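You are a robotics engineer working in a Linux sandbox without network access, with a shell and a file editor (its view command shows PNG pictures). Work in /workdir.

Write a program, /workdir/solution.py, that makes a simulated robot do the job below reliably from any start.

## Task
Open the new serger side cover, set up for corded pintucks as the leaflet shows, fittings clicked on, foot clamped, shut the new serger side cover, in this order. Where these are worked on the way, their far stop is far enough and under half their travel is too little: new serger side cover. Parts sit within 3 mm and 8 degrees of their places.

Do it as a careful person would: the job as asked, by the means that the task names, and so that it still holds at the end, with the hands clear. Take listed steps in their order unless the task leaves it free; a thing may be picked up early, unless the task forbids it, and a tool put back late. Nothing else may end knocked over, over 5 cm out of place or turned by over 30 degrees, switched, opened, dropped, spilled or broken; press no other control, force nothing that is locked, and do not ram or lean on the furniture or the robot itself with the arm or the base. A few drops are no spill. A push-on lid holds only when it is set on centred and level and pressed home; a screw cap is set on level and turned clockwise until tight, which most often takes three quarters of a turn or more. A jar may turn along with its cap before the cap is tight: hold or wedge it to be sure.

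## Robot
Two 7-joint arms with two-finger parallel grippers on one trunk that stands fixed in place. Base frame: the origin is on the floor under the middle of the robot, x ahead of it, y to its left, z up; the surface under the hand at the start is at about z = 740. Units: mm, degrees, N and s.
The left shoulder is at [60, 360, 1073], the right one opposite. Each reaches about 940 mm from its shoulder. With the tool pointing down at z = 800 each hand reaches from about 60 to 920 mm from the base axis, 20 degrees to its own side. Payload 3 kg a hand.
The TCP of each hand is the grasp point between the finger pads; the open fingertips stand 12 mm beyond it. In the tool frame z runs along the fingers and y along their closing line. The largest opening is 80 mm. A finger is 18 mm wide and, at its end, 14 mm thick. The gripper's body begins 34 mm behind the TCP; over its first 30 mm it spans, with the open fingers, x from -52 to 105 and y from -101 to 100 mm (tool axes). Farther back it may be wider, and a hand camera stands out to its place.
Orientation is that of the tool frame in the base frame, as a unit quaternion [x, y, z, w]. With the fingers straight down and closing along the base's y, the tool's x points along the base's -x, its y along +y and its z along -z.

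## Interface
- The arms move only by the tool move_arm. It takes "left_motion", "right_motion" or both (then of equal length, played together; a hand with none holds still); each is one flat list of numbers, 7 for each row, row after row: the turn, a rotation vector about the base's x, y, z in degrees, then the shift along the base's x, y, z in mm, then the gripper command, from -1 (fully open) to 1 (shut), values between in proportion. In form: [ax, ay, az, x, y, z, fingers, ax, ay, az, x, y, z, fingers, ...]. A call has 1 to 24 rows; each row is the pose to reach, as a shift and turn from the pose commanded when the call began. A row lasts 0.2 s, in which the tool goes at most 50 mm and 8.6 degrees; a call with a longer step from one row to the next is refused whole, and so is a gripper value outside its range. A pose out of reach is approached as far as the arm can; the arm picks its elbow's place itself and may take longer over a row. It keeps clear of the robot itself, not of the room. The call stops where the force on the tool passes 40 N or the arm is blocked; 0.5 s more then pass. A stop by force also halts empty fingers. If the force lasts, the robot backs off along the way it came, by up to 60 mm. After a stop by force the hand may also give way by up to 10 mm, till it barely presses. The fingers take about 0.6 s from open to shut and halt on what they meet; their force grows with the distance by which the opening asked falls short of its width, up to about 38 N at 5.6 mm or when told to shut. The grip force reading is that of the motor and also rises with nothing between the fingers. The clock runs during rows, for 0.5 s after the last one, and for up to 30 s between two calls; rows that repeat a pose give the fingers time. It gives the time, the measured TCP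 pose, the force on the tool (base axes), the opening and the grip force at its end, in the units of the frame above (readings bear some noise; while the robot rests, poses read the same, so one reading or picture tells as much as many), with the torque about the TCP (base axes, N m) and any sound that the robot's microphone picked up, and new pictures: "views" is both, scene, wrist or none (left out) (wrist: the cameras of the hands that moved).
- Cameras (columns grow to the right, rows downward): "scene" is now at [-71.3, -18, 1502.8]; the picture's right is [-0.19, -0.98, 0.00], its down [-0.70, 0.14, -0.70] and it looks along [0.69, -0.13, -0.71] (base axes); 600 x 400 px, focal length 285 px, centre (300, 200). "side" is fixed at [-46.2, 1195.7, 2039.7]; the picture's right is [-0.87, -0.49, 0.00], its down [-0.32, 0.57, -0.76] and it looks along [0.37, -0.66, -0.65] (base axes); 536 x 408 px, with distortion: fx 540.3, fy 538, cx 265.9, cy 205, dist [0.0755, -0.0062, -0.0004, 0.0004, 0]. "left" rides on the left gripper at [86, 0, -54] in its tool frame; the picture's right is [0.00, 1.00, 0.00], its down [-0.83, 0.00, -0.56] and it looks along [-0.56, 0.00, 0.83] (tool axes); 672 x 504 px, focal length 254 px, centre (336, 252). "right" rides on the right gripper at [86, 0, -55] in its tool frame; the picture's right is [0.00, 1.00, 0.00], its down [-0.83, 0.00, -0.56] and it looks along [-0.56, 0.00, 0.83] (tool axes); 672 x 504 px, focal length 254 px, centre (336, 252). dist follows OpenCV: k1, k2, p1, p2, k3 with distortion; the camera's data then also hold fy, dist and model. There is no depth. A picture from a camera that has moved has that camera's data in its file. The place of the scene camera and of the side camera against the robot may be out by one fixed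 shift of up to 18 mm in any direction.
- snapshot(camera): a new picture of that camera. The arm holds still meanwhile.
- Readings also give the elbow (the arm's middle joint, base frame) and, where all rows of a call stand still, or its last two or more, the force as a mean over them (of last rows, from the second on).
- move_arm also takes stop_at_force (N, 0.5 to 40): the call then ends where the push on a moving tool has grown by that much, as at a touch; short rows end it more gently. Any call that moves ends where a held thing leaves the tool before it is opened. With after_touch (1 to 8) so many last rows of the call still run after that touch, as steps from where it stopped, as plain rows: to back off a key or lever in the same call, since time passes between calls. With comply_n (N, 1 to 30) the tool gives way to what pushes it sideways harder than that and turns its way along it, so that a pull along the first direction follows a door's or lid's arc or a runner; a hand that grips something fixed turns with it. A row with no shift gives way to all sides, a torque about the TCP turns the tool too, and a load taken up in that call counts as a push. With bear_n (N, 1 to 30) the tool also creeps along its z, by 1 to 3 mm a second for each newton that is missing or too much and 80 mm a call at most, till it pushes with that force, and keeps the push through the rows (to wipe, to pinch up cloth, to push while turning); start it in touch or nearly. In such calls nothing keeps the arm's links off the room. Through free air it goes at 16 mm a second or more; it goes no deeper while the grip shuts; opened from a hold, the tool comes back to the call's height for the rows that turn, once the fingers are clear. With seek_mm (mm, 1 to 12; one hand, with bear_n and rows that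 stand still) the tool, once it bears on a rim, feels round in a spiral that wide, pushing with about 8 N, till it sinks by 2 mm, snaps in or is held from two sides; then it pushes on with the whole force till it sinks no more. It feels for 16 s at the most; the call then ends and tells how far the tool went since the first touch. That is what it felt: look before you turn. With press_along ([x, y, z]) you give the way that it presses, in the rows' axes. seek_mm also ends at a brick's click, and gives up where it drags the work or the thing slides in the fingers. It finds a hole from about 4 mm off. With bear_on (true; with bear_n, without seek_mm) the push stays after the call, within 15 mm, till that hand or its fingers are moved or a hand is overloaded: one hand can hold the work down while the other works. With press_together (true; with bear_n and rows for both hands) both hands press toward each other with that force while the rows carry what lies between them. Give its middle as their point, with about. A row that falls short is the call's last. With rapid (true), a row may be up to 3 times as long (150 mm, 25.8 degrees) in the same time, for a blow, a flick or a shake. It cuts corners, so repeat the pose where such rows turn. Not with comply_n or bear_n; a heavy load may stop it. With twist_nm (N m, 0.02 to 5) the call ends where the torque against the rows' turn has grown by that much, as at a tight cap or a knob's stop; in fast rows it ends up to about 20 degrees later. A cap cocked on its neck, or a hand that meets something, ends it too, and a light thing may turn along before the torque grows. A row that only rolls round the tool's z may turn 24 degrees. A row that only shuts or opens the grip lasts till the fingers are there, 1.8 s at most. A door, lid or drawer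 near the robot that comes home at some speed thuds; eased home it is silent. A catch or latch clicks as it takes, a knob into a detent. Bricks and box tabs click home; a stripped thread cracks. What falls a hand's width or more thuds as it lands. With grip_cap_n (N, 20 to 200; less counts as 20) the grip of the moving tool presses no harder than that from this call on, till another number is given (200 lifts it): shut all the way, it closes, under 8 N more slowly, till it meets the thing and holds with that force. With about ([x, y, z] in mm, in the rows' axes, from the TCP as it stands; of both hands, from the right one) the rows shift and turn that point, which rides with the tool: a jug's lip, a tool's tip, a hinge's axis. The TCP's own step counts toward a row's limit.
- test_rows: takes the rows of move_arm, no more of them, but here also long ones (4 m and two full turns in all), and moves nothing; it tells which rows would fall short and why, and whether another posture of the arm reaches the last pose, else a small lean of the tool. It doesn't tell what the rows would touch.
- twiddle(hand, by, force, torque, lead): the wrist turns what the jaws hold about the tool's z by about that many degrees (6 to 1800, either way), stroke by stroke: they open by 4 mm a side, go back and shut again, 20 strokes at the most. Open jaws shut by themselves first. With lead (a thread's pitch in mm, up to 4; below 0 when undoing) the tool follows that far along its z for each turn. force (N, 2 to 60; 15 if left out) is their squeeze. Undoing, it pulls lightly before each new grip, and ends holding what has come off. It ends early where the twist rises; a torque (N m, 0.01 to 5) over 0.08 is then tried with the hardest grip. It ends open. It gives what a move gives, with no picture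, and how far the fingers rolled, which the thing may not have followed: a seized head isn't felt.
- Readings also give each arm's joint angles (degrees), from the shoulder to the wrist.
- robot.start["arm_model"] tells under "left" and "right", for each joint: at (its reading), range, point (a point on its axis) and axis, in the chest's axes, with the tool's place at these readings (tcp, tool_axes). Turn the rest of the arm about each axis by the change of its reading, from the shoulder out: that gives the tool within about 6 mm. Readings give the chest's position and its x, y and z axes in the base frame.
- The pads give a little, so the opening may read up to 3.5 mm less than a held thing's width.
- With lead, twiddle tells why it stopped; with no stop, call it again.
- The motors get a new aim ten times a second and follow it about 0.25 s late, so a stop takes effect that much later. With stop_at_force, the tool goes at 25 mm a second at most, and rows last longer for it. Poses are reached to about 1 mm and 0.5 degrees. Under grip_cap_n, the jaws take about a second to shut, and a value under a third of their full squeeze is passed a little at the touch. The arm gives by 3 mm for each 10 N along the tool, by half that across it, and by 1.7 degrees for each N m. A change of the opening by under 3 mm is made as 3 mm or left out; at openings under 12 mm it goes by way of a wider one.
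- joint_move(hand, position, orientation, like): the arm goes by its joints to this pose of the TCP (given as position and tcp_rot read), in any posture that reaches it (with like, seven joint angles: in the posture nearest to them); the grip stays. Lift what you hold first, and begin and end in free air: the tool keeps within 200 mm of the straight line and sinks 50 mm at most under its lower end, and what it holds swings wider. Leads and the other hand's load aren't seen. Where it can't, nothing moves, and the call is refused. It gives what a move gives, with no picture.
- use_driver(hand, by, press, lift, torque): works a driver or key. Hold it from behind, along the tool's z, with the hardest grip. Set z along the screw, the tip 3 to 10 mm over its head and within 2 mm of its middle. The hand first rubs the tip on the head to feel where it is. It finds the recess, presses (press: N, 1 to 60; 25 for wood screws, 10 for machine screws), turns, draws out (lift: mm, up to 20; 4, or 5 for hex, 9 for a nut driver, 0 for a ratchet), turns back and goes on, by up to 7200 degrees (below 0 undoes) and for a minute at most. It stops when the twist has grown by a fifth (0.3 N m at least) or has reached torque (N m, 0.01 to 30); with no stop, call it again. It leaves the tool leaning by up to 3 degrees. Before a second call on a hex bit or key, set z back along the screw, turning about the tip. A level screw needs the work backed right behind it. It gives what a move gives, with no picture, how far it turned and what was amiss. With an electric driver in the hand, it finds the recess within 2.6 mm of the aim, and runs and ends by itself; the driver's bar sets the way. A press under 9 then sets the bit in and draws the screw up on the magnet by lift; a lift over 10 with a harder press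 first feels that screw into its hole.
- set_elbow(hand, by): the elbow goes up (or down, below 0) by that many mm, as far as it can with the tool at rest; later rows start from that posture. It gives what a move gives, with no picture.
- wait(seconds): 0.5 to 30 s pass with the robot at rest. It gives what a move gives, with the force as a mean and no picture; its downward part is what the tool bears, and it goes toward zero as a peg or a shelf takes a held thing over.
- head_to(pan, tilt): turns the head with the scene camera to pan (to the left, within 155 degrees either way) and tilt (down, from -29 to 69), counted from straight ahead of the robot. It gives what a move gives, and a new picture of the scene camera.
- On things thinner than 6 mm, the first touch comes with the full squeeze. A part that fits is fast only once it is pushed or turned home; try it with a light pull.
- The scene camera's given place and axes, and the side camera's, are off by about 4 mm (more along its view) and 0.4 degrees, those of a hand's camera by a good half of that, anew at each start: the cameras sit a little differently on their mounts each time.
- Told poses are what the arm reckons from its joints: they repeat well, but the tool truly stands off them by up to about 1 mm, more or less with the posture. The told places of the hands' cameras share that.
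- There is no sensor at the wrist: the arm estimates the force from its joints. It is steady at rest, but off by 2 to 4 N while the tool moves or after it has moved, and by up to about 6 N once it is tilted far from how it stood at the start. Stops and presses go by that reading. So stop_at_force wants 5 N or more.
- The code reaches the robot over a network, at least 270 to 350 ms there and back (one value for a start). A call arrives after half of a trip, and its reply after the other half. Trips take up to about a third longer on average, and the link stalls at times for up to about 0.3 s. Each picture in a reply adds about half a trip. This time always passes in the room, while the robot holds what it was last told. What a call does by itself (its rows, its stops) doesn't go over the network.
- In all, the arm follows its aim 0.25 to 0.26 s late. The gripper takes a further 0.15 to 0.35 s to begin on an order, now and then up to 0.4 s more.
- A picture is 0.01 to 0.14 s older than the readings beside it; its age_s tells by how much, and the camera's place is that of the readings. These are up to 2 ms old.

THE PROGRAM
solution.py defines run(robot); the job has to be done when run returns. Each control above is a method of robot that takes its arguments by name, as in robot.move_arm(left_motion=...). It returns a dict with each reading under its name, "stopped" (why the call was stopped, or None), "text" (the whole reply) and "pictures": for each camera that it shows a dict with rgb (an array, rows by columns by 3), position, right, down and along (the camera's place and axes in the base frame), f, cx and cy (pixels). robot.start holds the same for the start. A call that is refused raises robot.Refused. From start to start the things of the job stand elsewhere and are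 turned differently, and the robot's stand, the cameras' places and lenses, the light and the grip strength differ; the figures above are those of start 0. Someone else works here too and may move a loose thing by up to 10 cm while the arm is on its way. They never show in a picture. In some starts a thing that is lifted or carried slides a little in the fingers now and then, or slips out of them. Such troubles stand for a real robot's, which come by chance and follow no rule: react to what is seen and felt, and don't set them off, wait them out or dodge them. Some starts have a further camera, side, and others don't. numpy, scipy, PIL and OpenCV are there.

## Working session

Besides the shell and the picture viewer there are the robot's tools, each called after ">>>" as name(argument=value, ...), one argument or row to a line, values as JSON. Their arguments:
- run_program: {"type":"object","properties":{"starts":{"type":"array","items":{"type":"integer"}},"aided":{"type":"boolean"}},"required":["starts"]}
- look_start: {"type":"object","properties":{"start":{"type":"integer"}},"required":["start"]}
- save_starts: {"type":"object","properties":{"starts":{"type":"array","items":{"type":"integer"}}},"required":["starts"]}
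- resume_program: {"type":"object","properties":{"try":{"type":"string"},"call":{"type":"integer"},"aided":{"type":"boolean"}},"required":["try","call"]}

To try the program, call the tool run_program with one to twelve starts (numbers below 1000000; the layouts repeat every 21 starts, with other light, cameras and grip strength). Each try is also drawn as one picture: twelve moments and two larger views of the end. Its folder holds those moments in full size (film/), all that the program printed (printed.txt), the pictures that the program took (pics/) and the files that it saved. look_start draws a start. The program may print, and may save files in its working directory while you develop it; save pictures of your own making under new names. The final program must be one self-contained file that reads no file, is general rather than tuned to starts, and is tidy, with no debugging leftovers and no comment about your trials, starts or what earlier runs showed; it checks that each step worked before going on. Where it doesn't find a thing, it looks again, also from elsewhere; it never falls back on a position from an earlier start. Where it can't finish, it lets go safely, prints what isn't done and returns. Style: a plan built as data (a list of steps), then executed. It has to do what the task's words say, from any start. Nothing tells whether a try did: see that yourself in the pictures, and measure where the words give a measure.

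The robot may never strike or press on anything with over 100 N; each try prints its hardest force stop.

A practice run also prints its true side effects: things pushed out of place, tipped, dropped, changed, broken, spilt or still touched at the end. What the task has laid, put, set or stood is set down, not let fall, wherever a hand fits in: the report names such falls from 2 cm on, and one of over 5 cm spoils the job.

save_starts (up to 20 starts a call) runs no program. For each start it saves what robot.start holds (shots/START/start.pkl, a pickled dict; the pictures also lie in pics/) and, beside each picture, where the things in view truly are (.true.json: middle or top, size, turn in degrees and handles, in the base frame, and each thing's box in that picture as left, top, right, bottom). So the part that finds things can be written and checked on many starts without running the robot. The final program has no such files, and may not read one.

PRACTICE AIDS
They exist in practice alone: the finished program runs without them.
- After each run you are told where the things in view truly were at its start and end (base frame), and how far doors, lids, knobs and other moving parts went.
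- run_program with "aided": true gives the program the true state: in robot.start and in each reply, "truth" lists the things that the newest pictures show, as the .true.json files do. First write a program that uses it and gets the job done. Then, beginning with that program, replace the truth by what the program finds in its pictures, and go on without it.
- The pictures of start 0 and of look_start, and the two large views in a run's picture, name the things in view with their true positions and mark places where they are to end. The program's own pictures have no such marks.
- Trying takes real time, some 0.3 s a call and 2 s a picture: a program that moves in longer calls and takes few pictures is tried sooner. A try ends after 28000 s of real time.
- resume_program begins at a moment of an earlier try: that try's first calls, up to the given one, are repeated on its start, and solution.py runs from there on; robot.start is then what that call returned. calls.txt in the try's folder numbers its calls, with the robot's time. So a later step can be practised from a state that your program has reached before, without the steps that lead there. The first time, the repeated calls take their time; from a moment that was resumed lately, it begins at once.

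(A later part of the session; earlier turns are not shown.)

View /workdir/v/a.png

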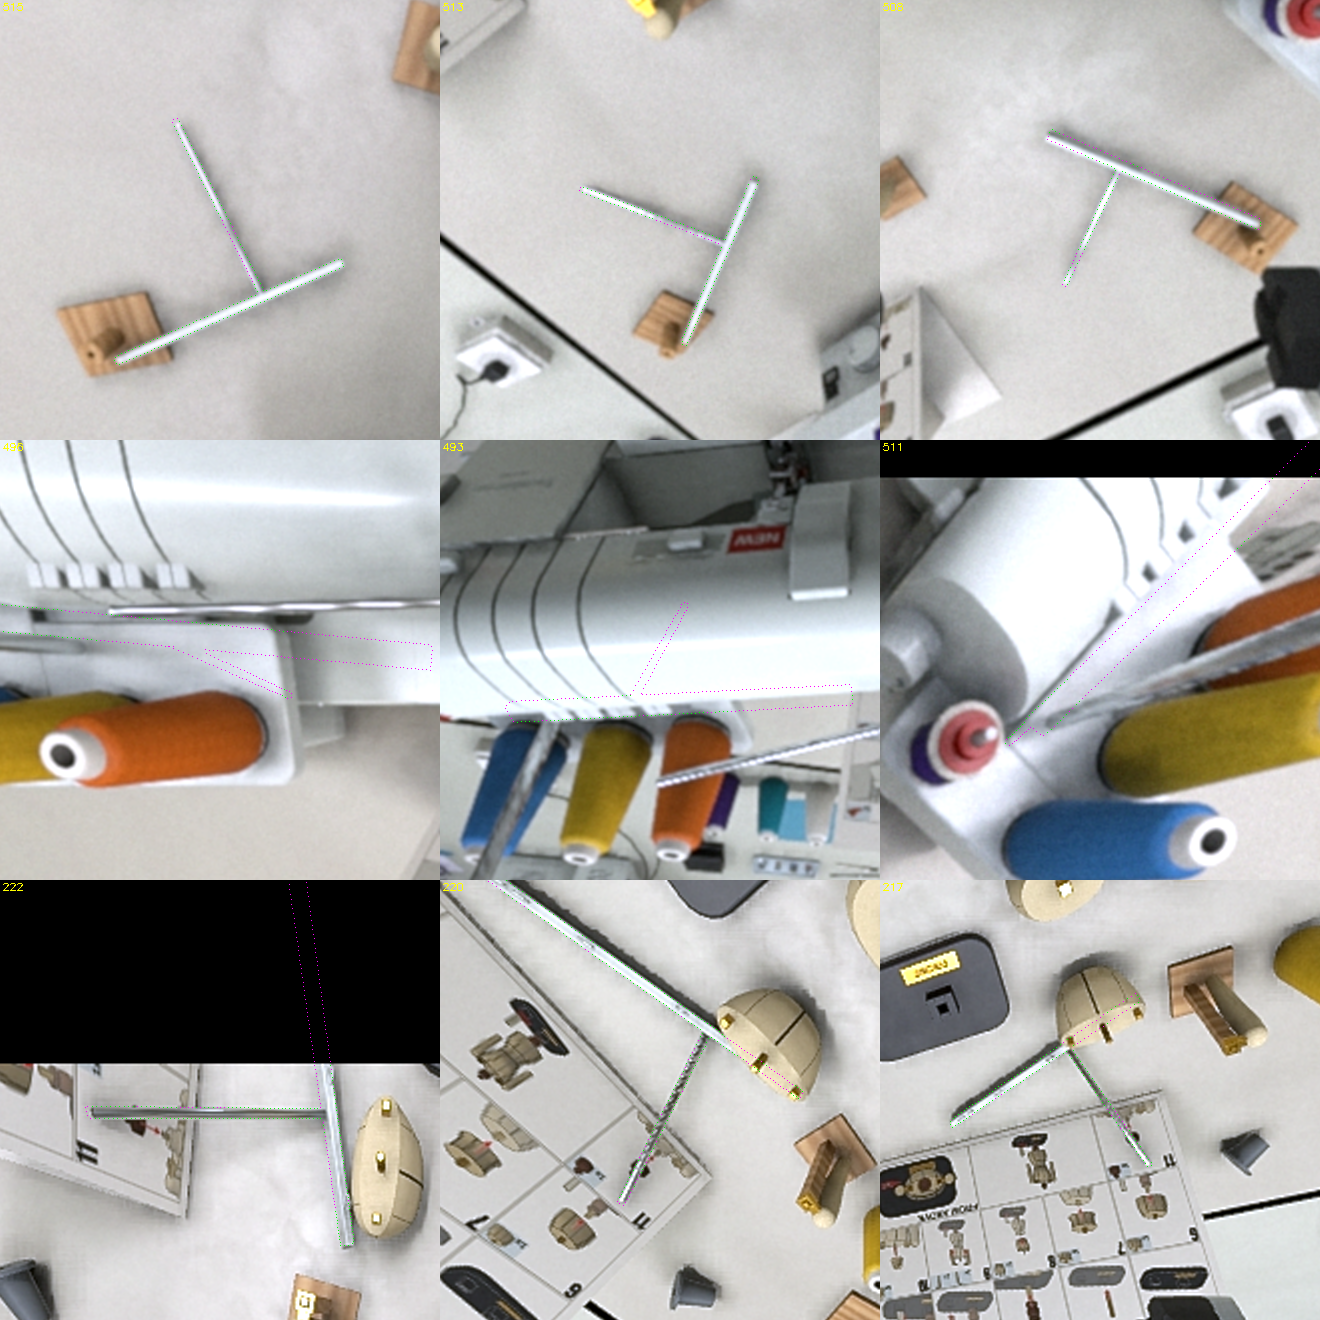

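```bash
cd /workdir && wc -l src/*.py && cat src/a_math.py src/b_body.py src/c_scene.py
```

```text
   147 src/a_math.py
   140 src/b_body.py
    97 src/c_scene.py
   270 src/d_hand.py
    98 src/e_eye.py
   198 src/f_fit.py
    62 src/f_mount.py
   150 src/g_parts.py
   212 src/h_bench.py
   173 src/i_stance.py
   268 src/j_work.py
   330 src/k_job.py
  2145 total
"""Sets a serger up for corded pintucks with two arms.

Lengths are in mm, angles in degrees, forces in N. Places on the serger are given in its own
frame (u to its back, v to its left, z up from the floor), whose origin is on the side cover's hinge.
"""
import collections
import contextlib
import copy
import functools
import itertools
import math

import cv2
import numpy as np
from scipy import ndimage
from scipy.optimize import least_squares
from scipy.spatial import cKDTree
from scipy.spatial.transform import Rotation

X, Y, Z = np.eye(3)
TABLE = 740.0


class Trouble(Exception):
    """A step did not do what it should."""


class Refusal(Trouble):
    """The robot hasn't begun on an order."""


# ---------------------------------------------------------------- geometry

def vec(*values):
    return np.array(values, float)


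def unit(v):
    v = np.asarray(v, float)
    return v / np.linalg.norm(v, axis=-1, keepdims=True)


def turn(axis, degrees):
    """The rotation matrix about a unit axis."""
    a = math.radians(degrees)
    k = np.array([[0, -axis[2], axis[1]], [axis[2], 0, -axis[0]], [-axis[1], axis[0], 0]])
    return np.eye(3) + math.sin(a) * k + (1 - math.cos(a)) * k @ k


def rotation_vector(matrix):
    """Axis times angle, in degrees."""
    return np.degrees(cv2.Rodrigues(np.ascontiguousarray(matrix))[0].ravel())


def from_vector(degrees):
    return cv2.Rodrigues(np.radians(np.asarray(degrees, float)))[0]


def heading(v):
    return math.degrees(math.atan2(v[1], v[0]))


def wrapped(degrees):
    return (degrees + 180.0) % 360.0 - 180.0


def corners(low, high):
    return np.array(list(itertools.product(*zip(low, high))), float)


def rings(*profile, count=28):
    """The corners of a round piece, from (radius, height) pairs."""
    around = np.arange(count) * 2 * math.pi / count
    return np.array([(r * math.cos(a), r * math.sin(a), z) for r, z in profile for a in around])


def grid(low, high, spacing):
    x, y = np.meshgrid(*[np.arange(a, b + spacing / 2, spacing) for a, b in zip(low[:2], high[:2])], indexing="ij")
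    return np.stack([x, y, 0 * x], -1)


class Pose:
    """A place and an orientation; also the frame that they span."""

    def __init__(self, p, R=np.eye(3)):
        self.p, self.R = np.array(p, float), np.array(R, float)

    def __matmul__(self, other):
        return Pose(self.at(other.p), self.R @ other.R)

    def at(self, points):
        return np.asarray(points, float) @ self.R.T + self.p

    def local(self, points):
        return (np.asarray(points, float) - self.p) @ self.R

    def inverse(self):
        return Pose(-self.p @ self.R, self.R.T)

    def shifted(self, by):
        return Pose(self.p + by, self.R)

    def backed(self, by):
        return self.shifted(-by * self.R[:, 2])

    @property
    def upright(self):
        return self.R[2, 2] > 0.95

    @property
    def yaw(self):
        return heading(self.R[:, 0])


def level(x, y, z, yaw=0.0):
    return Pose((x, y, z), turn(Z, yaw))


def pointing(azimuth, tilt):
    """Tool axes with a level closing line, the fingers tilted from straight down toward the azimuth.

    The camera is under the fingers when the tilt is positive, and over them when it is negative.
    """
    return turn(Z, azimuth) @ turn(Y, 180.0 - tilt)


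def placed(R, point, tip):
    """The tool pose that brings a spot of the tool to a point."""
    return Pose(point - R @ vec(*tip), R)


def spun(pose, degrees, centre):
    """A pose turned about the upright line through a point."""
    return Pose(centre, turn(Z, degrees)) @ pose.shifted(-centre)


def between(a, b, step=45.0, swing=8.0):
    """Poses along the straight way from a to b, without a."""
    w = rotation_vector(b.R @ a.R.T)
    n = max(1, math.ceil(np.linalg.norm(b.p - a.p) / step), math.ceil(np.linalg.norm(w) / swing))
    return [Pose(a.p + (b.p - a.p) * k / n, from_vector(w * k / n) @ a.R) for k in range(1, n + 1)]


def sweep(way, step=20.0, swing=6.0):
    """The same along a way from pose to pose, with its start."""
    return [way[0], *(pose for a, b in zip(way, way[1:]) for pose in between(a, b, step, swing))]


# ---------------------------------------------------------------- the robot's body

def ball_box(low, high, radius, spacing):
    """Balls (x, y, z, radius) that line a box from inside."""
    axes = [np.linspace(a + radius, b - radius, math.ceil((b - a - 2 * radius) / spacing) + 1)
            for a, b in zip(low, high)]
    grid = np.stack(np.meshgrid(*axes, indexing="ij"), -1).reshape(-1, 3)
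    outer = ((grid == grid.min(0)) | (grid == grid.max(0))).any(1)
    return np.c_[grid[outer], np.full(outer.sum(), radius)]


def ball_line(a, b, radius, count):
    centres = np.linspace(a, b, count, axis=-2)
    return np.concatenate([centres, np.broadcast_to(radius, centres.shape[:-1])[..., None]], -1)


PALM = np.vstack([
    ball_box((-20, -102, -102), (20, 101, -34), 9, 13),
    ball_line((0, 0, -70), (0, 0, -100), (24, 30, 33), 3),
    ball_box((-53, -17, -82), (-28, 17, -43), 5, 9),
    ball_line((28, 0, -95), (84, 0, -70), 7, 7),
    ball_box((74, -14, -83), (111, 14, -47), 8, 11),
    ball_line((0, 0, -148), (0, 0, -240), 46, 5),
    [(34 * math.cos(a), 34 * math.sin(a), -118, 11) for a in np.arange(16) * math.pi / 8],
    ball_line((0, 45, -128), (0, 70, -128), 24, 2),
    ball_line((0, -45, -114), (0, -92, -114), 10, 4)])
FINGER = np.vstack([
    ball_box((-9, 0, -6), (9, 14, 12), 2.5, 6.5),
    ball_line((-5, 14, -10), (-5, 21, -28), 5.5, 3),
    ball_line((5, 14, -10), (5, 21, -28), 5.5, 3)])
PAD_MIDDLE, PAD_TIP = (0, 0, 3), (9, 0, 12)
HAND_CAMERA = Pose((86, 0, -54), np.array([[0, 1, 0], [-0.827, 0, -0.5622], [-0.5622, 0, 0.827]]).T)


def hand_balls(gap):
    finger = FINGER + (0, gap / 2, 0, 0)
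    return np.vstack([PALM, finger, finger * (1, -1, 1, 1)])


def carried(balls, pose):
    return np.c_[pose.at(balls[:, :3]), balls[:, 3]]


def swept(balls, shifts):
    """Sets of balls at each of the shifts; the shifts are counted by the last axis but two."""
    return balls[..., None, :, :] + np.pad(shifts, [(0, 0)] * (np.ndim(shifts) - 1) + [(0, 1)])[..., None, :]


def shifts_along(way):
    """Shifts at short steps from none through those of the way."""
    return np.vstack([np.linspace(a, b, int(np.linalg.norm(b - a) / 15) + 2) for a, b in zip([0 * Z, *way], way)])


class Chain:
    """Kinematics of one arm. Postures are rows of seven joint angles, and come in stacks."""

    STRAIN = vec(0.3, 0.2, 1.5, 0.0, 0.2, 0.0, 0.05)
    FOLD = 171.0
    SEEDS = np.random.default_rng(0).uniform((-40, 0, -70, 80, -160, 0, -205), (100, 60, 70, 150, 160, 90, 115), (120, 7))

    def __init__(self, model, chest):
        self.zero = np.array(model["at"], float)
        self.low, self.high = np.array(model["range"], float).T
        self.high[3] = min(self.high[3], self.FOLD)
        self.points = chest.at(model["point"])
        self.axes = unit(np.array(model["axis"], float) @ chest.R.T)
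        self.crosses = np.cross(np.eye(3), self.axes[:, None])
        axes = Rotation.from_matrix(np.array(model["tool_axes"], float).T).as_matrix()
        self.tool = chest @ Pose(model["tcp"], axes)
        self.handed = -np.sign(model["point"][0][1])

    def forward(self, postures):
        """The tool's places and axes, and a point on each joint's axis with that axis."""
        angles = np.radians(postures - self.zero)[..., None, None]
        turns = np.eye(3) + np.sin(angles) * self.crosses + (1 - np.cos(angles)) * (self.crosses @ self.crosses)
        R, t = np.eye(3), np.zeros(3)
        points, axes = np.empty((2, *np.shape(postures), 3))
        for i in range(7):
            points[..., i, :], axes[..., i, :] = R @ self.points[i] + t, R @ self.axes[i]
            R = R @ turns[..., i, :, :]
            t = points[..., i, :] - R @ self.points[i]
        return R @ self.tool.p + t, R @ self.tool.R, points, axes

    def poses(self, postures):
        return [Pose(p, R) for p, R in zip(*self.forward(postures)[:2])]

    def solve(self, pose, postures, rounds=8):
        """The postures nearest to the given ones that reach a pose, and which of them do."""
        low, high = np.minimum(self.low + 3, postures), np.maximum(self.high - 3, postures)
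        for _ in range(rounds):
            p, R, points, axes = self.forward(postures)
            twist = Rotation.from_matrix(pose.R @ R.swapaxes(1, 2)).as_rotvec()
            error = np.c_[(pose.p - p) / 400, twist][..., None]
            there = np.abs(error).max((1, 2)) < 0.002
            if there.all():
                break
            slopes = np.concatenate([np.cross(axes, p[:, None] - points) / 400, axes], -1)
            for _ in range(2):
                step = np.degrees(slopes @ np.linalg.solve(slopes.swapaxes(1, 2) @ slopes + 4e-4 * np.eye(6), error))[..., 0]
                slopes[((postures <= low) & (step < 0)) | ((postures >= high) & (step > 0))] = 0
            postures = np.clip(postures + step / np.maximum(np.abs(step).max(1, keepdims=True) / 25, 1), low, high)
        return postures, there

    def follow(self, poses, postures):
        """The rows of postures in which the arm goes through the poses, from those postures that it can."""
        rows = np.reshape(postures, (-1, 1, 7))
        for pose in poses:
            if len(rows):
                postures, there = self.solve(pose, rows[:, -1])
                smooth = np.abs(postures - rows[:, -1]).max(1) < 20
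                rows = np.concatenate([rows, postures[:, None]], 1)[there & smooth]
        return rows[:, 1:]

    def reaching(self, pose):
        """Postures of all kinds that reach a pose."""
        postures, there = self.solve(pose, self.SEEDS, 22)
        return postures[there & (np.abs(postures[:, 2]) < 110)]

    def strain(self, postures):
        """How unnatural postures are; it rises steeply near the joints' limits."""
        shares = (2 * postures - self.low - self.high) / (self.high - self.low)
        return (self.STRAIN * shares ** 2 + 0.7 * shares ** 16).sum(-1)

    def spare(self, pose):
        """How much farther the arm could stretch."""
        to_shoulder = self.points[0] - pose.backed(207).p
        along = to_shoulder @ pose.R[:, 2]
        return 712 - math.hypot(along, math.sqrt(to_shoulder @ to_shoulder - along ** 2) - 88)

    def balls(self, postures):
        """Balls that hold the elbow, the forearm and the wrist. The forearm is cranked inward."""
        _, _, points, axes = self.forward(postures)
        elbow, wrist, inward = points[..., 3, :], points[..., 5, :], axes[..., 5, :] * self.handed
        back = axes[..., 4, :] * np.sign(np.sum(axes[..., 4, :] * (elbow - wrist), -1, keepdims=True))
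        lines = [(wrist, wrist + 78 * inward, 54, 3),
                 (wrist + 80 * inward + 50 * back, wrist + 50 * inward + 190 * back, 48, 4),
                 (wrist + 230 * back, wrist + 330 * back, 62, 3),
                 (elbow - 50 * axes[..., 3, :], elbow + 50 * axes[..., 3, :], 66, 2)]
        return np.concatenate([ball_line(*line) for line in lines], -2)

# ---------------------------------------------------------------- things in the way

def joined(a, b):
    """The signed distance to a corner, from the signed distances to its two faces."""
    return np.hypot(np.maximum(a, 0), np.maximum(b, 0)) + np.minimum(np.maximum(a, b), 0)


class Solid:
    """Something that fills part of the box of the given half sizes round its frame's origin."""

    def __init__(self, frame, half):
        self.frame, self.half = frame, vec(*half)
        reach = np.abs(frame.R) @ self.half
        self.low, self.high = frame.p - reach, frame.p + reach

    def moved(self, pose):
        other = copy.copy(self)
        Solid.__init__(other, pose @ self.frame, self.half)
        return other

    def corners(self):
        return self.frame.at(corners(-self.half, self.half))


class Block(Solid):
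    """A box between two corners, its edges along y rounded."""

    def __init__(self, low, high, rounding=0.0):
        super().__init__(Pose((vec(*low) + high) / 2), (vec(*high) - low) / 2)
        self.rounding = rounding

    def distance(self, points):
        d = np.abs(self.frame.local(points)) - self.half
        return joined(joined(d[..., 0] + self.rounding, d[..., 2] + self.rounding) - self.rounding, d[..., 1])

    def balls(self):
        return carried(ball_box(-self.half, self.half, min(*self.half, 4), 10), self.frame)


class Post(Solid):
    """A cylinder or cone on its foot."""

    def __init__(self, foot, height, radius, top_radius=None):
        self.radii = radius, top_radius or radius
        super().__init__(Pose(vec(*foot) + height / 2 * Z), (max(self.radii), max(self.radii), height / 2))

    def radius(self, z):
        return np.interp(z, (-self.half[2], self.half[2]), self.radii)

    def distance(self, points):
        x, y, z = np.moveaxis(self.frame.local(points), -1, 0)
        return joined(np.hypot(x, y) - self.radius(z), np.abs(z) - self.half[2])

    def balls(self):
        size = min(*self.half, 3)
        heights = np.linspace(size - self.half[2], self.half[2] - size, math.ceil((self.half[2] - size) / 6) + 1)
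        points = rings(*[(self.radius(z) - size, z) for z in heights], count=1 if self.half[0] <= size else 14)
        return np.c_[self.frame.at(points), np.full(len(points), size)]


class Relief:
    """Things of no known shape, given as heights over a grid on the table."""

    def __init__(self, cells, heights):
        self.spacing = cells[1, 0, 0] - cells[0, 0, 0]
        self.low, self.high = cells[0, 0] + TABLE * Z, cells[-1, -1] + max(heights.max(), TABLE) * Z
        levels = np.arange(TABLE, self.high[2] + 80, self.spacing)
        self.field = ndimage.distance_transform_edt(levels > heights[..., None], self.spacing) - self.spacing / 2

    def distance(self, points):
        return ndimage.map_coordinates(self.field, (points - self.low).T / self.spacing, order=1, mode="nearest")


class Balls:
    """A body made of balls."""

    def __init__(self, balls):
        self.balls = balls
        self.low, self.high = (balls[:, :3] - balls[:, 3:]).min(0), (balls[:, :3] + balls[:, 3:]).max(0)

    def distance(self, points):
        return (np.linalg.norm(points[:, None] - self.balls[:, :3], axis=-1) - self.balls[:, 3]).min(1)


def clearance(solids, balls, enough=40.0):
    """The least distance from balls (one set, or a stack of sets) to the solids."""
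    balls = np.asarray(balls)
    flat = balls.reshape(-1, 4)
    least = np.full(len(flat), enough)
    low, high = flat[:, :3] - flat[:, 3:] - enough, flat[:, :3] + flat[:, 3:] + enough
    lowest, highest = low.min(0), high.max(0)
    for solid in solids:
        if (solid.low < highest).all() and (solid.high > lowest).all():
            near = np.flatnonzero(((low < solid.high) & (high > solid.low)).all(1))
            least[near] = np.minimum(least[near], solid.distance(flat[near, :3]) - flat[near, 3])
    return least.reshape(balls.shape[:-1]).min(-1)
```

```bash
cd /workdir && cat src/d_hand.py src/g_parts.py
```

```text
# ---------------------------------------------------------------- moving

OPEN, FREE = 80.0, 16.0
NO_LOAD = np.empty((0, 4))
HOMES = {"left": (400, 380, 1250), "right": (400, -450, 1250)}
HEAD = Block((-250, -130, 0), (20, 100, 1650))
DETOURS = [vec(pan, lean, 0, fold, 0, 0, 0) for lean, fold in ((-25, 10), (-30, -10), (-45, 5), (-15, 20))
           for pan in (0, -20, 20)]
Step = collections.namedtuple("Step", "pose posture free")


def wanted_room(at_end, shifts):
    """The clearance to keep on a way, at shifts from one of its ends."""
    return np.minimum(22.0, at_end - 2 + 0.12 * np.linalg.norm(shifts, axis=-1))


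class Hand:
    """One arm with its gripper and its camera."""

    def __init__(self, rig, side):
        start = rig.robot.start
        self.rig, self.side = rig, side
        chest = Pose(start["chest position"], np.array(start["chest axes"], float).T)
        self.chain = Chain(start["arm_model"][side], chest)
        self.middle = 55.0 * self.chain.handed
        self.opening, self.load = OPEN, NO_LOAD
        self.correction = Pose((0, 0, 0))
        self.read(start)
        self.aim = self.pose
        self.home = Pose(HOMES[side], pointing(0, 0))
        self.rest = min(self.chain.reaching(self.home), key=self.chain.strain)

    def read(self, reply):
        def reading(name):
            return np.array(reply[f"{self.side}_{name}"], float)
        self.pose = Pose(reading("position"), Rotation.from_quat(reading("tcp_rot")).as_matrix())
        self.joints, self.force = reading("joint angles"), reading("contact_force")
        self.gap = float(reading("finger_gap"))

    def balls(self):
        """The hand and what it holds, in the tool's frame."""
        return np.vstack([hand_balls(max(self.gap, self.opening)), self.load])

    def bulk(self):
        """The whole arm as something for the other one to keep away from."""
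        hand = np.vstack([ball_line((0, -70, -55), (0, 70, -55), 62, 3), [(0, 0, -15, 55), (80, 0, -65, 48)],
                          ball_line((0, 0, -130), (0, 0, -230), 75, 3)])
        return Balls(np.vstack([carried(np.vstack([hand, self.load]), self.pose), self.chain.balls(self.joints) + (0, 0, 0, 20)]))

    def hand_room(self, solids, poses):
        own = self.balls()
        return clearance(solids, [carried(own, pose) for pose in poses])

    def links_room(self, solids, postures):
        return clearance([*solids, HEAD], self.chain.balls(postures)) - 4

    def postures_for(self, solids, way, postures=None):
        """Postures in which the arm can begin a way, the best first: (merit, clearance on the way, posture)."""
        rows = self.chain.follow(sweep(way), self.chain.reaching(way[0]) if postures is None else postures)
        if not len(rows):
            return []
        rooms = self.links_room(solids, rows).min(1)
        merits = np.minimum(rooms, 12) / 16 + np.minimum(rooms, 30) / 150 - self.chain.strain(rows).max(1)
        return [(merits[k], rooms[k], rows[k, 0]) for k in np.argsort(-merits) if rooms[k] > 1]

    def arm_room(self, solids, way):
        """The clearance of the arm along a way, in its best posture."""
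        return next((room for _, room, _ in self.postures_for(solids, way)), -1.0)

    def play(self, poses, **options):
        """Goes through the poses, a row each. False if the arm was stopped on the way."""
        command = float(np.clip(1 - self.opening / 40, -1, 1))
        views = options.pop("views", None)
        for first in range(0, len(poses), 24):
            part = poses[first:first + 24]
            rows = [float(x) for pose in part
                    for x in (*rotation_vector(pose.R @ self.aim.R.T), *(pose.p - self.aim.p), command)]
            if views and first + 24 >= len(poses):
                options["views"] = views
            self.rig.call("move_arm", **{f"{self.side}_motion": rows}, **options)
            if self.rig.halt:
                return False
            self.aim = part[-1]
        return True

    def go(self, *way, step=25.0, pause=True, **options):
        """Goes straight from pose to pose, pausing for a row at each or only at the last."""
        legs = [between(a, b, step) + [b] * (pause or b is way[-1]) for a, b in zip((self.aim, *way), way)]
        return self.play(sum(legs, []), **options)

    def must_go(self, *way, **options):
        if not self.go(*way, **options):
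            raise Trouble(f"the {self.side} hand was stopped: {self.rig.halt}")

    def go_exactly(self, goal, **options):
        """Goes to a pose in free air, and then takes out what it has missed by."""
        self.must_go(goal, **options)
        self.aim = self.pose
        if np.linalg.norm(self.pose.p - goal.p) > 0.3:
            self.must_go(goal)
            self.aim = self.pose

    def touch(self, goal, step=4.0, force=6.0):
        """Goes toward the goal till it meets something. Returns how far short of the goal that is."""
        short = np.inf
        for _ in range(3):
            stopped = not self.go(goal, step=step, stop_at_force=force)
            before, short = short, np.linalg.norm(goal.p - self.pose.p)
            if not stopped or short < 5 or before - short < 1:
                break
        return short

    def press(self, limit=36.0):
        """Pushes down a little at a time, till something snaps home. False if nothing does."""
        start, heard = self.aim, len(self.rig.sounds)
        for _ in range(10):
            if not self.go(self.aim.shifted(-2.5 * Z), step=1.3) or self.force[2] > limit or self.rig.heard(heard):
                break
        self.go(Pose(self.pose.p, start.R))
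        return self.rig.heard(heard)

    def grip(self, opening):
        self.opening = opening
        self.play([self.aim] * 2)

    def look(self):
        self.play([self.aim], views="wrist")
        return View(self, self.rig.reply["pictures"][self.side])

    def steps_along(self, solids, poses, posture, least):
        """Steps through a row of poses, as far as the arm gets with at least these clearances."""
        steps = []
        for pose, room, need in zip(poses, self.hand_room(solids, poses), np.broadcast_to(least, len(poses))):
            rows = self.chain.follow([pose], posture)
            if room < need or not len(rows) or len(steps) > 2 and self.links_room(solids, rows[0, 0]) < 1:
                break
            posture = rows[0, 0]
            steps.append(Step(pose, posture, room > FREE))
        return steps

    def exits(self, solids, pose, posture):
        """Rows of steps from a pose up into free air, straight or first aside; the roomiest first."""
        own = carried(self.balls(), pose)
        here = clearance(solids, own)

        def merit(aside):
            shifts = shifts_along([aside, aside + 180 * Z])
            lack = (wanted_room(here, shifts) - clearance(solids, swept(own, shifts))).max()
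            return -max(lack, 0) - 0.02 * np.linalg.norm(aside)
        for aside in sorted([0 * Z, *rings((30, 10), (70, 20), (130, 30), count=8)], key=merit, reverse=True)[:8]:
            turning = pose.shifted(aside)
            poses = sweep([pose, turning, turning.shifted(max(1330 - turning.p[2], 0) * Z)])
            least = np.minimum(wanted_room(here, np.array([other.p for other in poses]) - pose.p), 5)
            steps = self.steps_along(solids, poses, posture, least)
            if any(step.free for step in steps):
                yield steps

    def swing(self, solids, start, end):
        """The steps by which the joints go evenly from one posture to another, if that is well clear of everything."""
        postures = np.linspace(start, end, int(np.abs(end - start).max() / 2) + 2)
        links, poses = self.links_room(solids, postures), self.chain.poses(postures)
        if links.min() < min(FREE, links[0] - 1, links[-1] - 1) or any(
                some and self.hand_room(solids, some).min() < FREE for some in (poses[1:-1:5], poses[1:-1])):
            return []
        return [Step(pose, posture, True) for pose, posture in zip(poses[1:], postures[1:])]

    def across(self, solids, out, back):
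        """The lowest route that leaves by one exit and comes in by another, or None."""
        def last_under(steps, height):
            free = [k for k, step in enumerate(steps) if step.free]
            return max([k for k in free if steps[k].pose.p[2] < height] or free[:1])
        for a, b in sorted({(last_under(out, height), last_under(back, height)) for height in range(860, 1400, 50)}):
            middle = self.swing(solids, out[a].posture, back[b].posture)
            if middle:
                return out[:a + 1] + middle[:-1] + back[b::-1]
        return None

    def homeward(self, solids, exits):
        """A route by one of the exits to the posture of rest, or None."""
        ways = [steps[:k + 1] for steps in exits for k in [k for k, step in enumerate(steps) if step.free][::-3][::-1]]
        for detour, way in itertools.product([np.zeros(7), *DETOURS], ways):
            stop = np.clip(way[-1].posture + detour, self.chain.low + 8, self.chain.high - 8)
            first = self.swing(solids, way[-1].posture, stop)
            second = first and self.swing(solids, stop, self.rest)
            if second:
                return way + first + second
        return None

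    def plan(self, solids, goal, then=()):
        """The steps of a route to the goal, in a posture in which the poses after it can be reached; or None."""
        ends = self.hand_room(solids, [self.aim, goal])
        choices = self.postures_for(solids, [goal, *then]) if ends[1] > 2 else []
        if not choices:
            return None
        poses = sweep([self.aim, goal])
        places = np.array([pose.p for pose in poses])
        wanted = np.minimum(wanted_room(ends[0], places - self.aim.p), wanted_room(ends[1], places - goal.p))
        straight = self.steps_along(solids, poses, self.joints, wanted - 1)
        onward = len(straight) == len(poses) and self.postures_for(solids, [goal, *then], straight[-1].posture)
        if onward and onward[0][0] > choices[0][0] - 0.15:
            return straight
        tried, outs = [], list(itertools.islice(self.exits(solids, self.aim, self.joints), 3))
        way_home = functools.cache(lambda: self.homeward(solids, outs))
        for _, _, posture in choices:
            if len(tried) < 3 and all(np.abs(posture - other).max() > 30 for other in tried):
                tried.append(posture)
                backs = list(itertools.islice(self.exits(solids, goal, posture), 3))
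                route = next(filter(None, (self.across(solids, *pair) for pair in zip(outs, backs))), None)
                way_in = not route and way_home() and self.homeward(solids, backs)
                if route or way_in:
                    return route or way_home() + way_in[::-1]
        return straight if onward else None

    def hop(self, step):
        """Goes to a step by its joints. False if the robot knows no such way."""
        try:
            self.rig.call("joint_move", hand=self.side, position=step.pose.p.tolist(), like=step.posture.tolist(),
                          orientation=Rotation.from_matrix(step.pose.R).as_quat().tolist())
        except Refusal:
            return False
        if self.rig.halt:
            raise Trouble(f"the {self.side} hand was stopped: {self.rig.halt}")
        self.aim = step.pose
        return True

    def take_route(self, solids, route):
        """Goes by its joints where it is in free air, so that the elbow is under control; elsewhere by slow rows."""
        for free, stretch in itertools.groupby(route[1:], key=lambda step: step.free):
            steps = list(stretch)
            if not free:
                self.must_go(*(step.pose for step in steps), step=12, pause=False)
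            while free and steps:
                near = np.cumprod([np.abs(step.posture - self.joints).max() < 60 for step in steps]).sum()
                clear = (k for k in range(near - 1, -1, -2) if self.swing(solids, self.joints, steps[k].posture))
                k = next((k for k in itertools.islice(clear, 0, 9, 3) if self.hop(steps[k])), None)
                if k is None:
                    k = min(3, len(steps) - 1)
                    self.must_go(*(step.pose for step in steps[:k + 1]), step=12, pause=False)
                steps = steps[k + 1:]
        self.aim = self.pose


class Rig:
    """The robot: it keeps both hands' readings, and what was last heard, up to date."""

    def __init__(self, robot):
        self.robot, self.reply, self.sounds, self.halt = robot, robot.start, [], None
        self.left, self.right = Hand(self, "left"), Hand(self, "right")

    def call(self, control, **arguments):
        try:
            self.reply = getattr(self.robot, control)(**arguments)
        except self.robot.Refused as refusal:
            raise Refusal(f"{control} was refused: {refusal}") from None
        lines = self.reply["text"].splitlines()
        self.sounds += [line for line in lines if line.startswith("heard")]
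        self.halt = self.reply["stopped"] or next((line for line in lines if "out of reach" in line), None)
        for hand in (self.left, self.right):
            if f"{hand.side}_position" in self.reply:
                hand.read(self.reply)
            if self.halt:
                hand.aim = hand.pose
        if self.halt and "left the tool" in self.halt:
            raise Trouble("what was gripped has slipped out of the fingers")
        return self.reply

    def heard(self, since):
        """Whether something has clicked or snapped since that many sounds were heard."""
        return any("click" in sound or "snap" in sound for sound in self.sounds[since:])


# ---------------------------------------------------------------- the serger and its parts

BED, DECK, PIN_TOP, MAST_TOP = 855.0, 949.0, 1010.0, 1144.0
PINS = [(153.0, -186.7), (153.0, -258.8), (147.7, -335.0), (54.7, -339.8)]
MAST = (98.0, -278.8)
HINGE, COVER_TRAVEL = vec(0, 0, 758), 55.0
LEVER_PIVOT, LEVER_TRAVEL = vec(0.3, 36, 912), 50.0
SERGER_BODY = {
    "bed": Block((-130, -184, TABLE), (126, -58, BED)),
    "pillar": Block((-38, -308, TABLE), (173, -183, DECK)),
    "door handle": Block((-46, -300, 866), (-36, -284, 902)),
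    "head": Block((-34, -308, 920), (75, 31, 1016), 38),
    "thread guides": Block((70, -308, 940), (83, -120, 998)),
    "face": Block((-34, -58, 903), (74, 31, 975), 6),
    "take-up": Block((-42, -56, 908), (-30, -24, 1005), 3),
    "needle housing": Block((-39, -80, 922), (-15, -59, 950)),
    "needle": Block((-38, -80, 880), (25, -60, 925)),
    "slider": Block((-42, -126, 950), (-30, -102, 968)),
    "selector": Block((-44, -262, 955), (-30, -240, 975)),
    "dial": Block((-30, -329, 940), (14, -305, 984), 21),
    "feed lever": Block((-33, -331, 802), (1, -305, 815)),
    "handwheel": Block((50, -332, 786), (118, -305, 854), 33),
    "deck": Block((21, -364, 893), (191, -149, DECK)),
    "lever": Block((-30, 28, 886), (8, 44, 921)),
    "mast": Post((*MAST, DECK), MAST_TOP - DECK, 6.5),
    **{f"pin {k}": Post((*pin, DECK), PIN_TOP - DECK, 6.5, 3) for k, pin in enumerate(PINS)}}
COVER_BODY = {
    "cover wall": Block((-125, -8, -6), (126, 2, 96)),
    "cover top": Block((-129, -58, 88), (126, 2, 96)),
    "cover front": Block((-122, -58, 0), (-80, 0, 96)),
    "cover back": Block((116, -58, 0), (126, 0, 96)),
    "cover handle": Block((-51, 0, 79), (-9, 9, 87))}
BED_EDGES = [[(*a, BED), (*b, BED)] for a, b in [
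    ((-129.9, -62), (-129.9, -170)), ((-115, -183.8), (-40, -183.8)), ((-35.1, -92), (-35.1, -178)),
    ((-80, -87), (-40, -87)), ((-82.7, -60), (-82.7, -85))]]
COVER_EDGES = [[(-129.9, -15, 97), (-129.9, -52, 97)], [(-115, 1.3, 97), (-45, 1.3, 97)]]
DECK_EDGES = [[(*a, DECK), (*b, DECK)] for a, b in [
    ((190.8, -165), (190.8, -345)), ((40, -364.3), (175, -364.3)), ((100, -148.7), (175, -148.7))]]
LABEL = ("red", corners((-31.2, -92, 948.5), (-31.2, -61, 972)))
MAST_SHAPE = Shape([("any", rings((5, DECK), (5, 1108))), ("any", rings((6.5, 1108), (6.5, MAST_TOP)))])
UPRIGHTS = [("any", rings((6.3, DECK), (3, PIN_TOP)) + (*pin, 0)) for pin in PINS] + [
    (colour, points + (*MAST, 0)) for colour, points in MAST_SHAPE.pieces]
PLATE = Shape([("black", corners((-52, -84.1, BED), (-29, -81, BED)))], [[(*a, BED), (*b, BED)] for a, b in [
    ((-82.5, -60), (-82.5, -80)), ((-80, -87.1), (-38, -87.1)), ((-34.5, -92), (-34.5, -130)),
    ((-0.9, -90), (-0.9, -104)), ((-130, -62), (-130, -130))]])
SERGER = Shape([LABEL, *UPRIGHTS], BED_EDGES + DECK_EDGES + list(np.add(COVER_EDGES, HINGE)))


class Grasp(Pose):
    """The tool's pose in a part's frame, with the middle of its pads at a point; the fingers close to a gap."""

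    def __init__(self, R, point, gap, cost=0.0, tip=PAD_MIDDLE):
        super().__init__(placed(R, vec(*point), tip).p, R)
        self.gap, self.opening, self.cost = gap, max(gap + 12, 26), cost


def grasps_round(point, closing, gap):
    """Grasps from all sides round a closing line, deep ones and shallow ones."""
    across = {"x": turn(Z, 90), "y": np.eye(3), "z": turn(X, 90)}[closing]
    return [Grasp(across @ turn(Y, pitch) @ turn(Z, roll), point, gap, 0.3 * short, (0, 0, 3 + short))
            for short in (0, 4, 8) for pitch in range(0, 360, 10) for roll in (0, 180)]


def grasps_from_above(gap, *lows):
    """Grasps on a round part whose pads reach down to one of the heights; the deepest and straightest come first."""
    grasps = [Grasp(pointing(0, tilt), (low + 9 * np.abs(turn(Y, tilt)[2]).sum()) * Z, gap, 0.04 * abs(tilt) + 3 * k)
              for k, low in enumerate(lows) for tilt in sorted(range(-60, 61, 10), key=lambda tilt: abs(tilt - 1))]
    return sorted(grasps, key=lambda grasp: grasp.cost)


class Kind:
    """A sort of part: how it looks, the room that it takes, and how it is gripped when it stands and when it lies.

    Its origin is in the middle of its underside. `falls` are the turns in which it can come to lie;
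    let go at a lean of up to `steady`, it rocks back onto its underside.
    """

    def __init__(self, pieces, body, grasps=(), falls=(), fall_grasps=(), steady=0, is_round=True, heights=()):
        self.shape, self.body, self.grasps, self.fall_grasps = Shape(pieces), body, grasps, fall_grasps
        self.falls, self.steady, self.is_round, self.heights = falls, steady, is_round, (*heights, TABLE)
        self.balls = np.vstack([solid.balls() for solid in body])

    def resting(self, R, point):
        """Its pose when it is turned so, with its middle over a point and its lowest spot level with it."""
        lowest = (self.balls[:, :3] @ R[2] - self.balls[:, 3]).min()
        return Pose(point - R @ self.shape.middle * (1, 1, 0) - lowest * Z, R)

    def attitudes(self, R, height):
        step = 360 if self.is_round and abs(R[2, 2]) > 0.99 else 5 if self is BAR else 30
        return [self.resting(turn(Z, yaw) @ R, height * Z) for yaw in range(0, 360, step)]

    def leeway(self, pose):
        return (10, 10, 0, 0, 0, 0 if self.is_round else 15) if pose.upright else (10, 10, 2, 3, 3, 15)


def cone_kind(colour):
    return Kind([(colour, rings((27.7, 8), (18, 100), (16.5, 104))), (None, rings((12, 103), (12, 113))),
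                 ("any", rings((5.8, 113.5)))],
                [Post((0, 0, 0), 103, 27.5, 17), Post((0, 0, 103), 9, 12)], grasps_from_above(39, 73, 82),
                [turn(Y, 96)], grasps_round((0, 0, 88), "y", 39), 8)


HOLDER = Kind([("grey", rings((24.7, 0), (24.7, 4))), ("grey", rings((16, 4), (12.7, 44))), ("black", rings((7.2, 44.4)))],
              [Post((0, 0, 0), 4, 25), Post((0, 0, 4), 40, 16, 12.5)], grasps_from_above(27, 20, 30),
              [turn(Y, 107), turn(Y, 180)], grasps_round((0, 0, 30), "y", 27) + grasps_round((0, 0, 2), "y", 49), 36)
REEL = Kind([("purple", rings((19, 3), (19, 33))), ("any", rings((21, 33), (21, 36))), ("black", rings((7, 36)))],
            [Post((0, 0, 0), 36, 21)], grasps_from_above(41, 20, 26),
            [turn(Y, 90)], grasps_round((0, 0, 28), "y", 41), 30)
CAP = Kind([("red", rings((17, 0), (17, 3))), ("red", rings((10, 3), (10, 12)))],
           [Post((0, 0, 0), 3, 17), Post((0, 0, 3), 9, 10)], grasps_from_above(19, 4.2),
           [turn(Y, 180)], grasps_round((0, 0, 1.5), "y", 33), 60)
FOOT = Kind([("any", np.vstack([corners((-9.3, -8, 0), (9.3, 16, 2.4)), corners((-9.3, -20.8, 5), (9.3, -20.8, 6.6))])),
             ("orange", corners((-8.5, 14.2, 4.9), (8.5, 20.1, 4.9)))],
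            [Block((-9.3, -21, 0), (9.3, 21, 8))], [],
            [turn(Y, 180), turn(Y, 90), turn(Y, -90)], grasps_round((0, 6, 2), "x", 18) + grasps_round((0, 0, 4), "y", 41),
            55, False, (760.0,))
GUIDE = Kind([("orange", np.vstack([corners((-5, -5.7, 2), (15, 5.7, 2)), corners((-1, -5.7, 5.4), (8.5, 5.7, 5.4))])),
              ("orange", corners((-15, -6, 0), (15, 6, 2))),
              ("orange", rings((4.9, -4.3), (4.9, 4.3))[:, (0, 2, 1)] + (4, 0, 10.3))],
             [Block((-15, -6, 0), (15, 6, 3)), Block((-1, -5, 3), (9, 5, 15))], [],
             [turn(Y, -143), turn(Y, 122), turn(X, 90), turn(X, -90)],
             grasps_round((3.5, 0, 6), "y", 11) + grasps_round((0, 0, 1), "x", 29), 40, False, (756.0,))
BAR_GRASPS = [grasp for x in (-62, 62, 115) for grasp in grasps_round((x, 0, 174.3), "z", 8)]
BAR = Kind([("any", corners((-88, -7, 170.5), (170, 7, 178))), ("any", rings((3, 0), (3, 170.5)))],
           [Post((0, 0, 0), 169, 3), Block((-89, -7, 170), (171, 21, 178))], BAR_GRASPS,
           [turn(X, 88.7), turn(X, -84)], BAR_GRASPS, is_round=False)
STEM = Shape([("any", rings((3, 0), (3, 90)))])
BAR_IN_STAND = Shape([*BAR.shape.pieces, (None, rings((12, -10), (12, 55)))])
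STAND = Kind([("wood", corners((-50, -40, 10), (50, 40, 10))), ("any", rings((12, 10), (12, 65)))],
             [Block((-50, -40, 0), (50, 40, 10)), Post((0, 0, 10), 55, 12)], is_round=False)


class Part:
    """A part, where it was last seen, and whether it is still to be fitted."""

    def __init__(self, name, kind):
        self.name, self.kind, self.pose, self.loose = name, kind, None, True

    def located(self):
        if self.pose is None:
            raise Trouble(f"the {self.name} isn't to be seen")
        return self

    def middle(self):
        return self.pose.at(self.kind.shape.middle)

    def solids(self):
        return [solid.moved(self.pose) for solid in self.kind.body]
```

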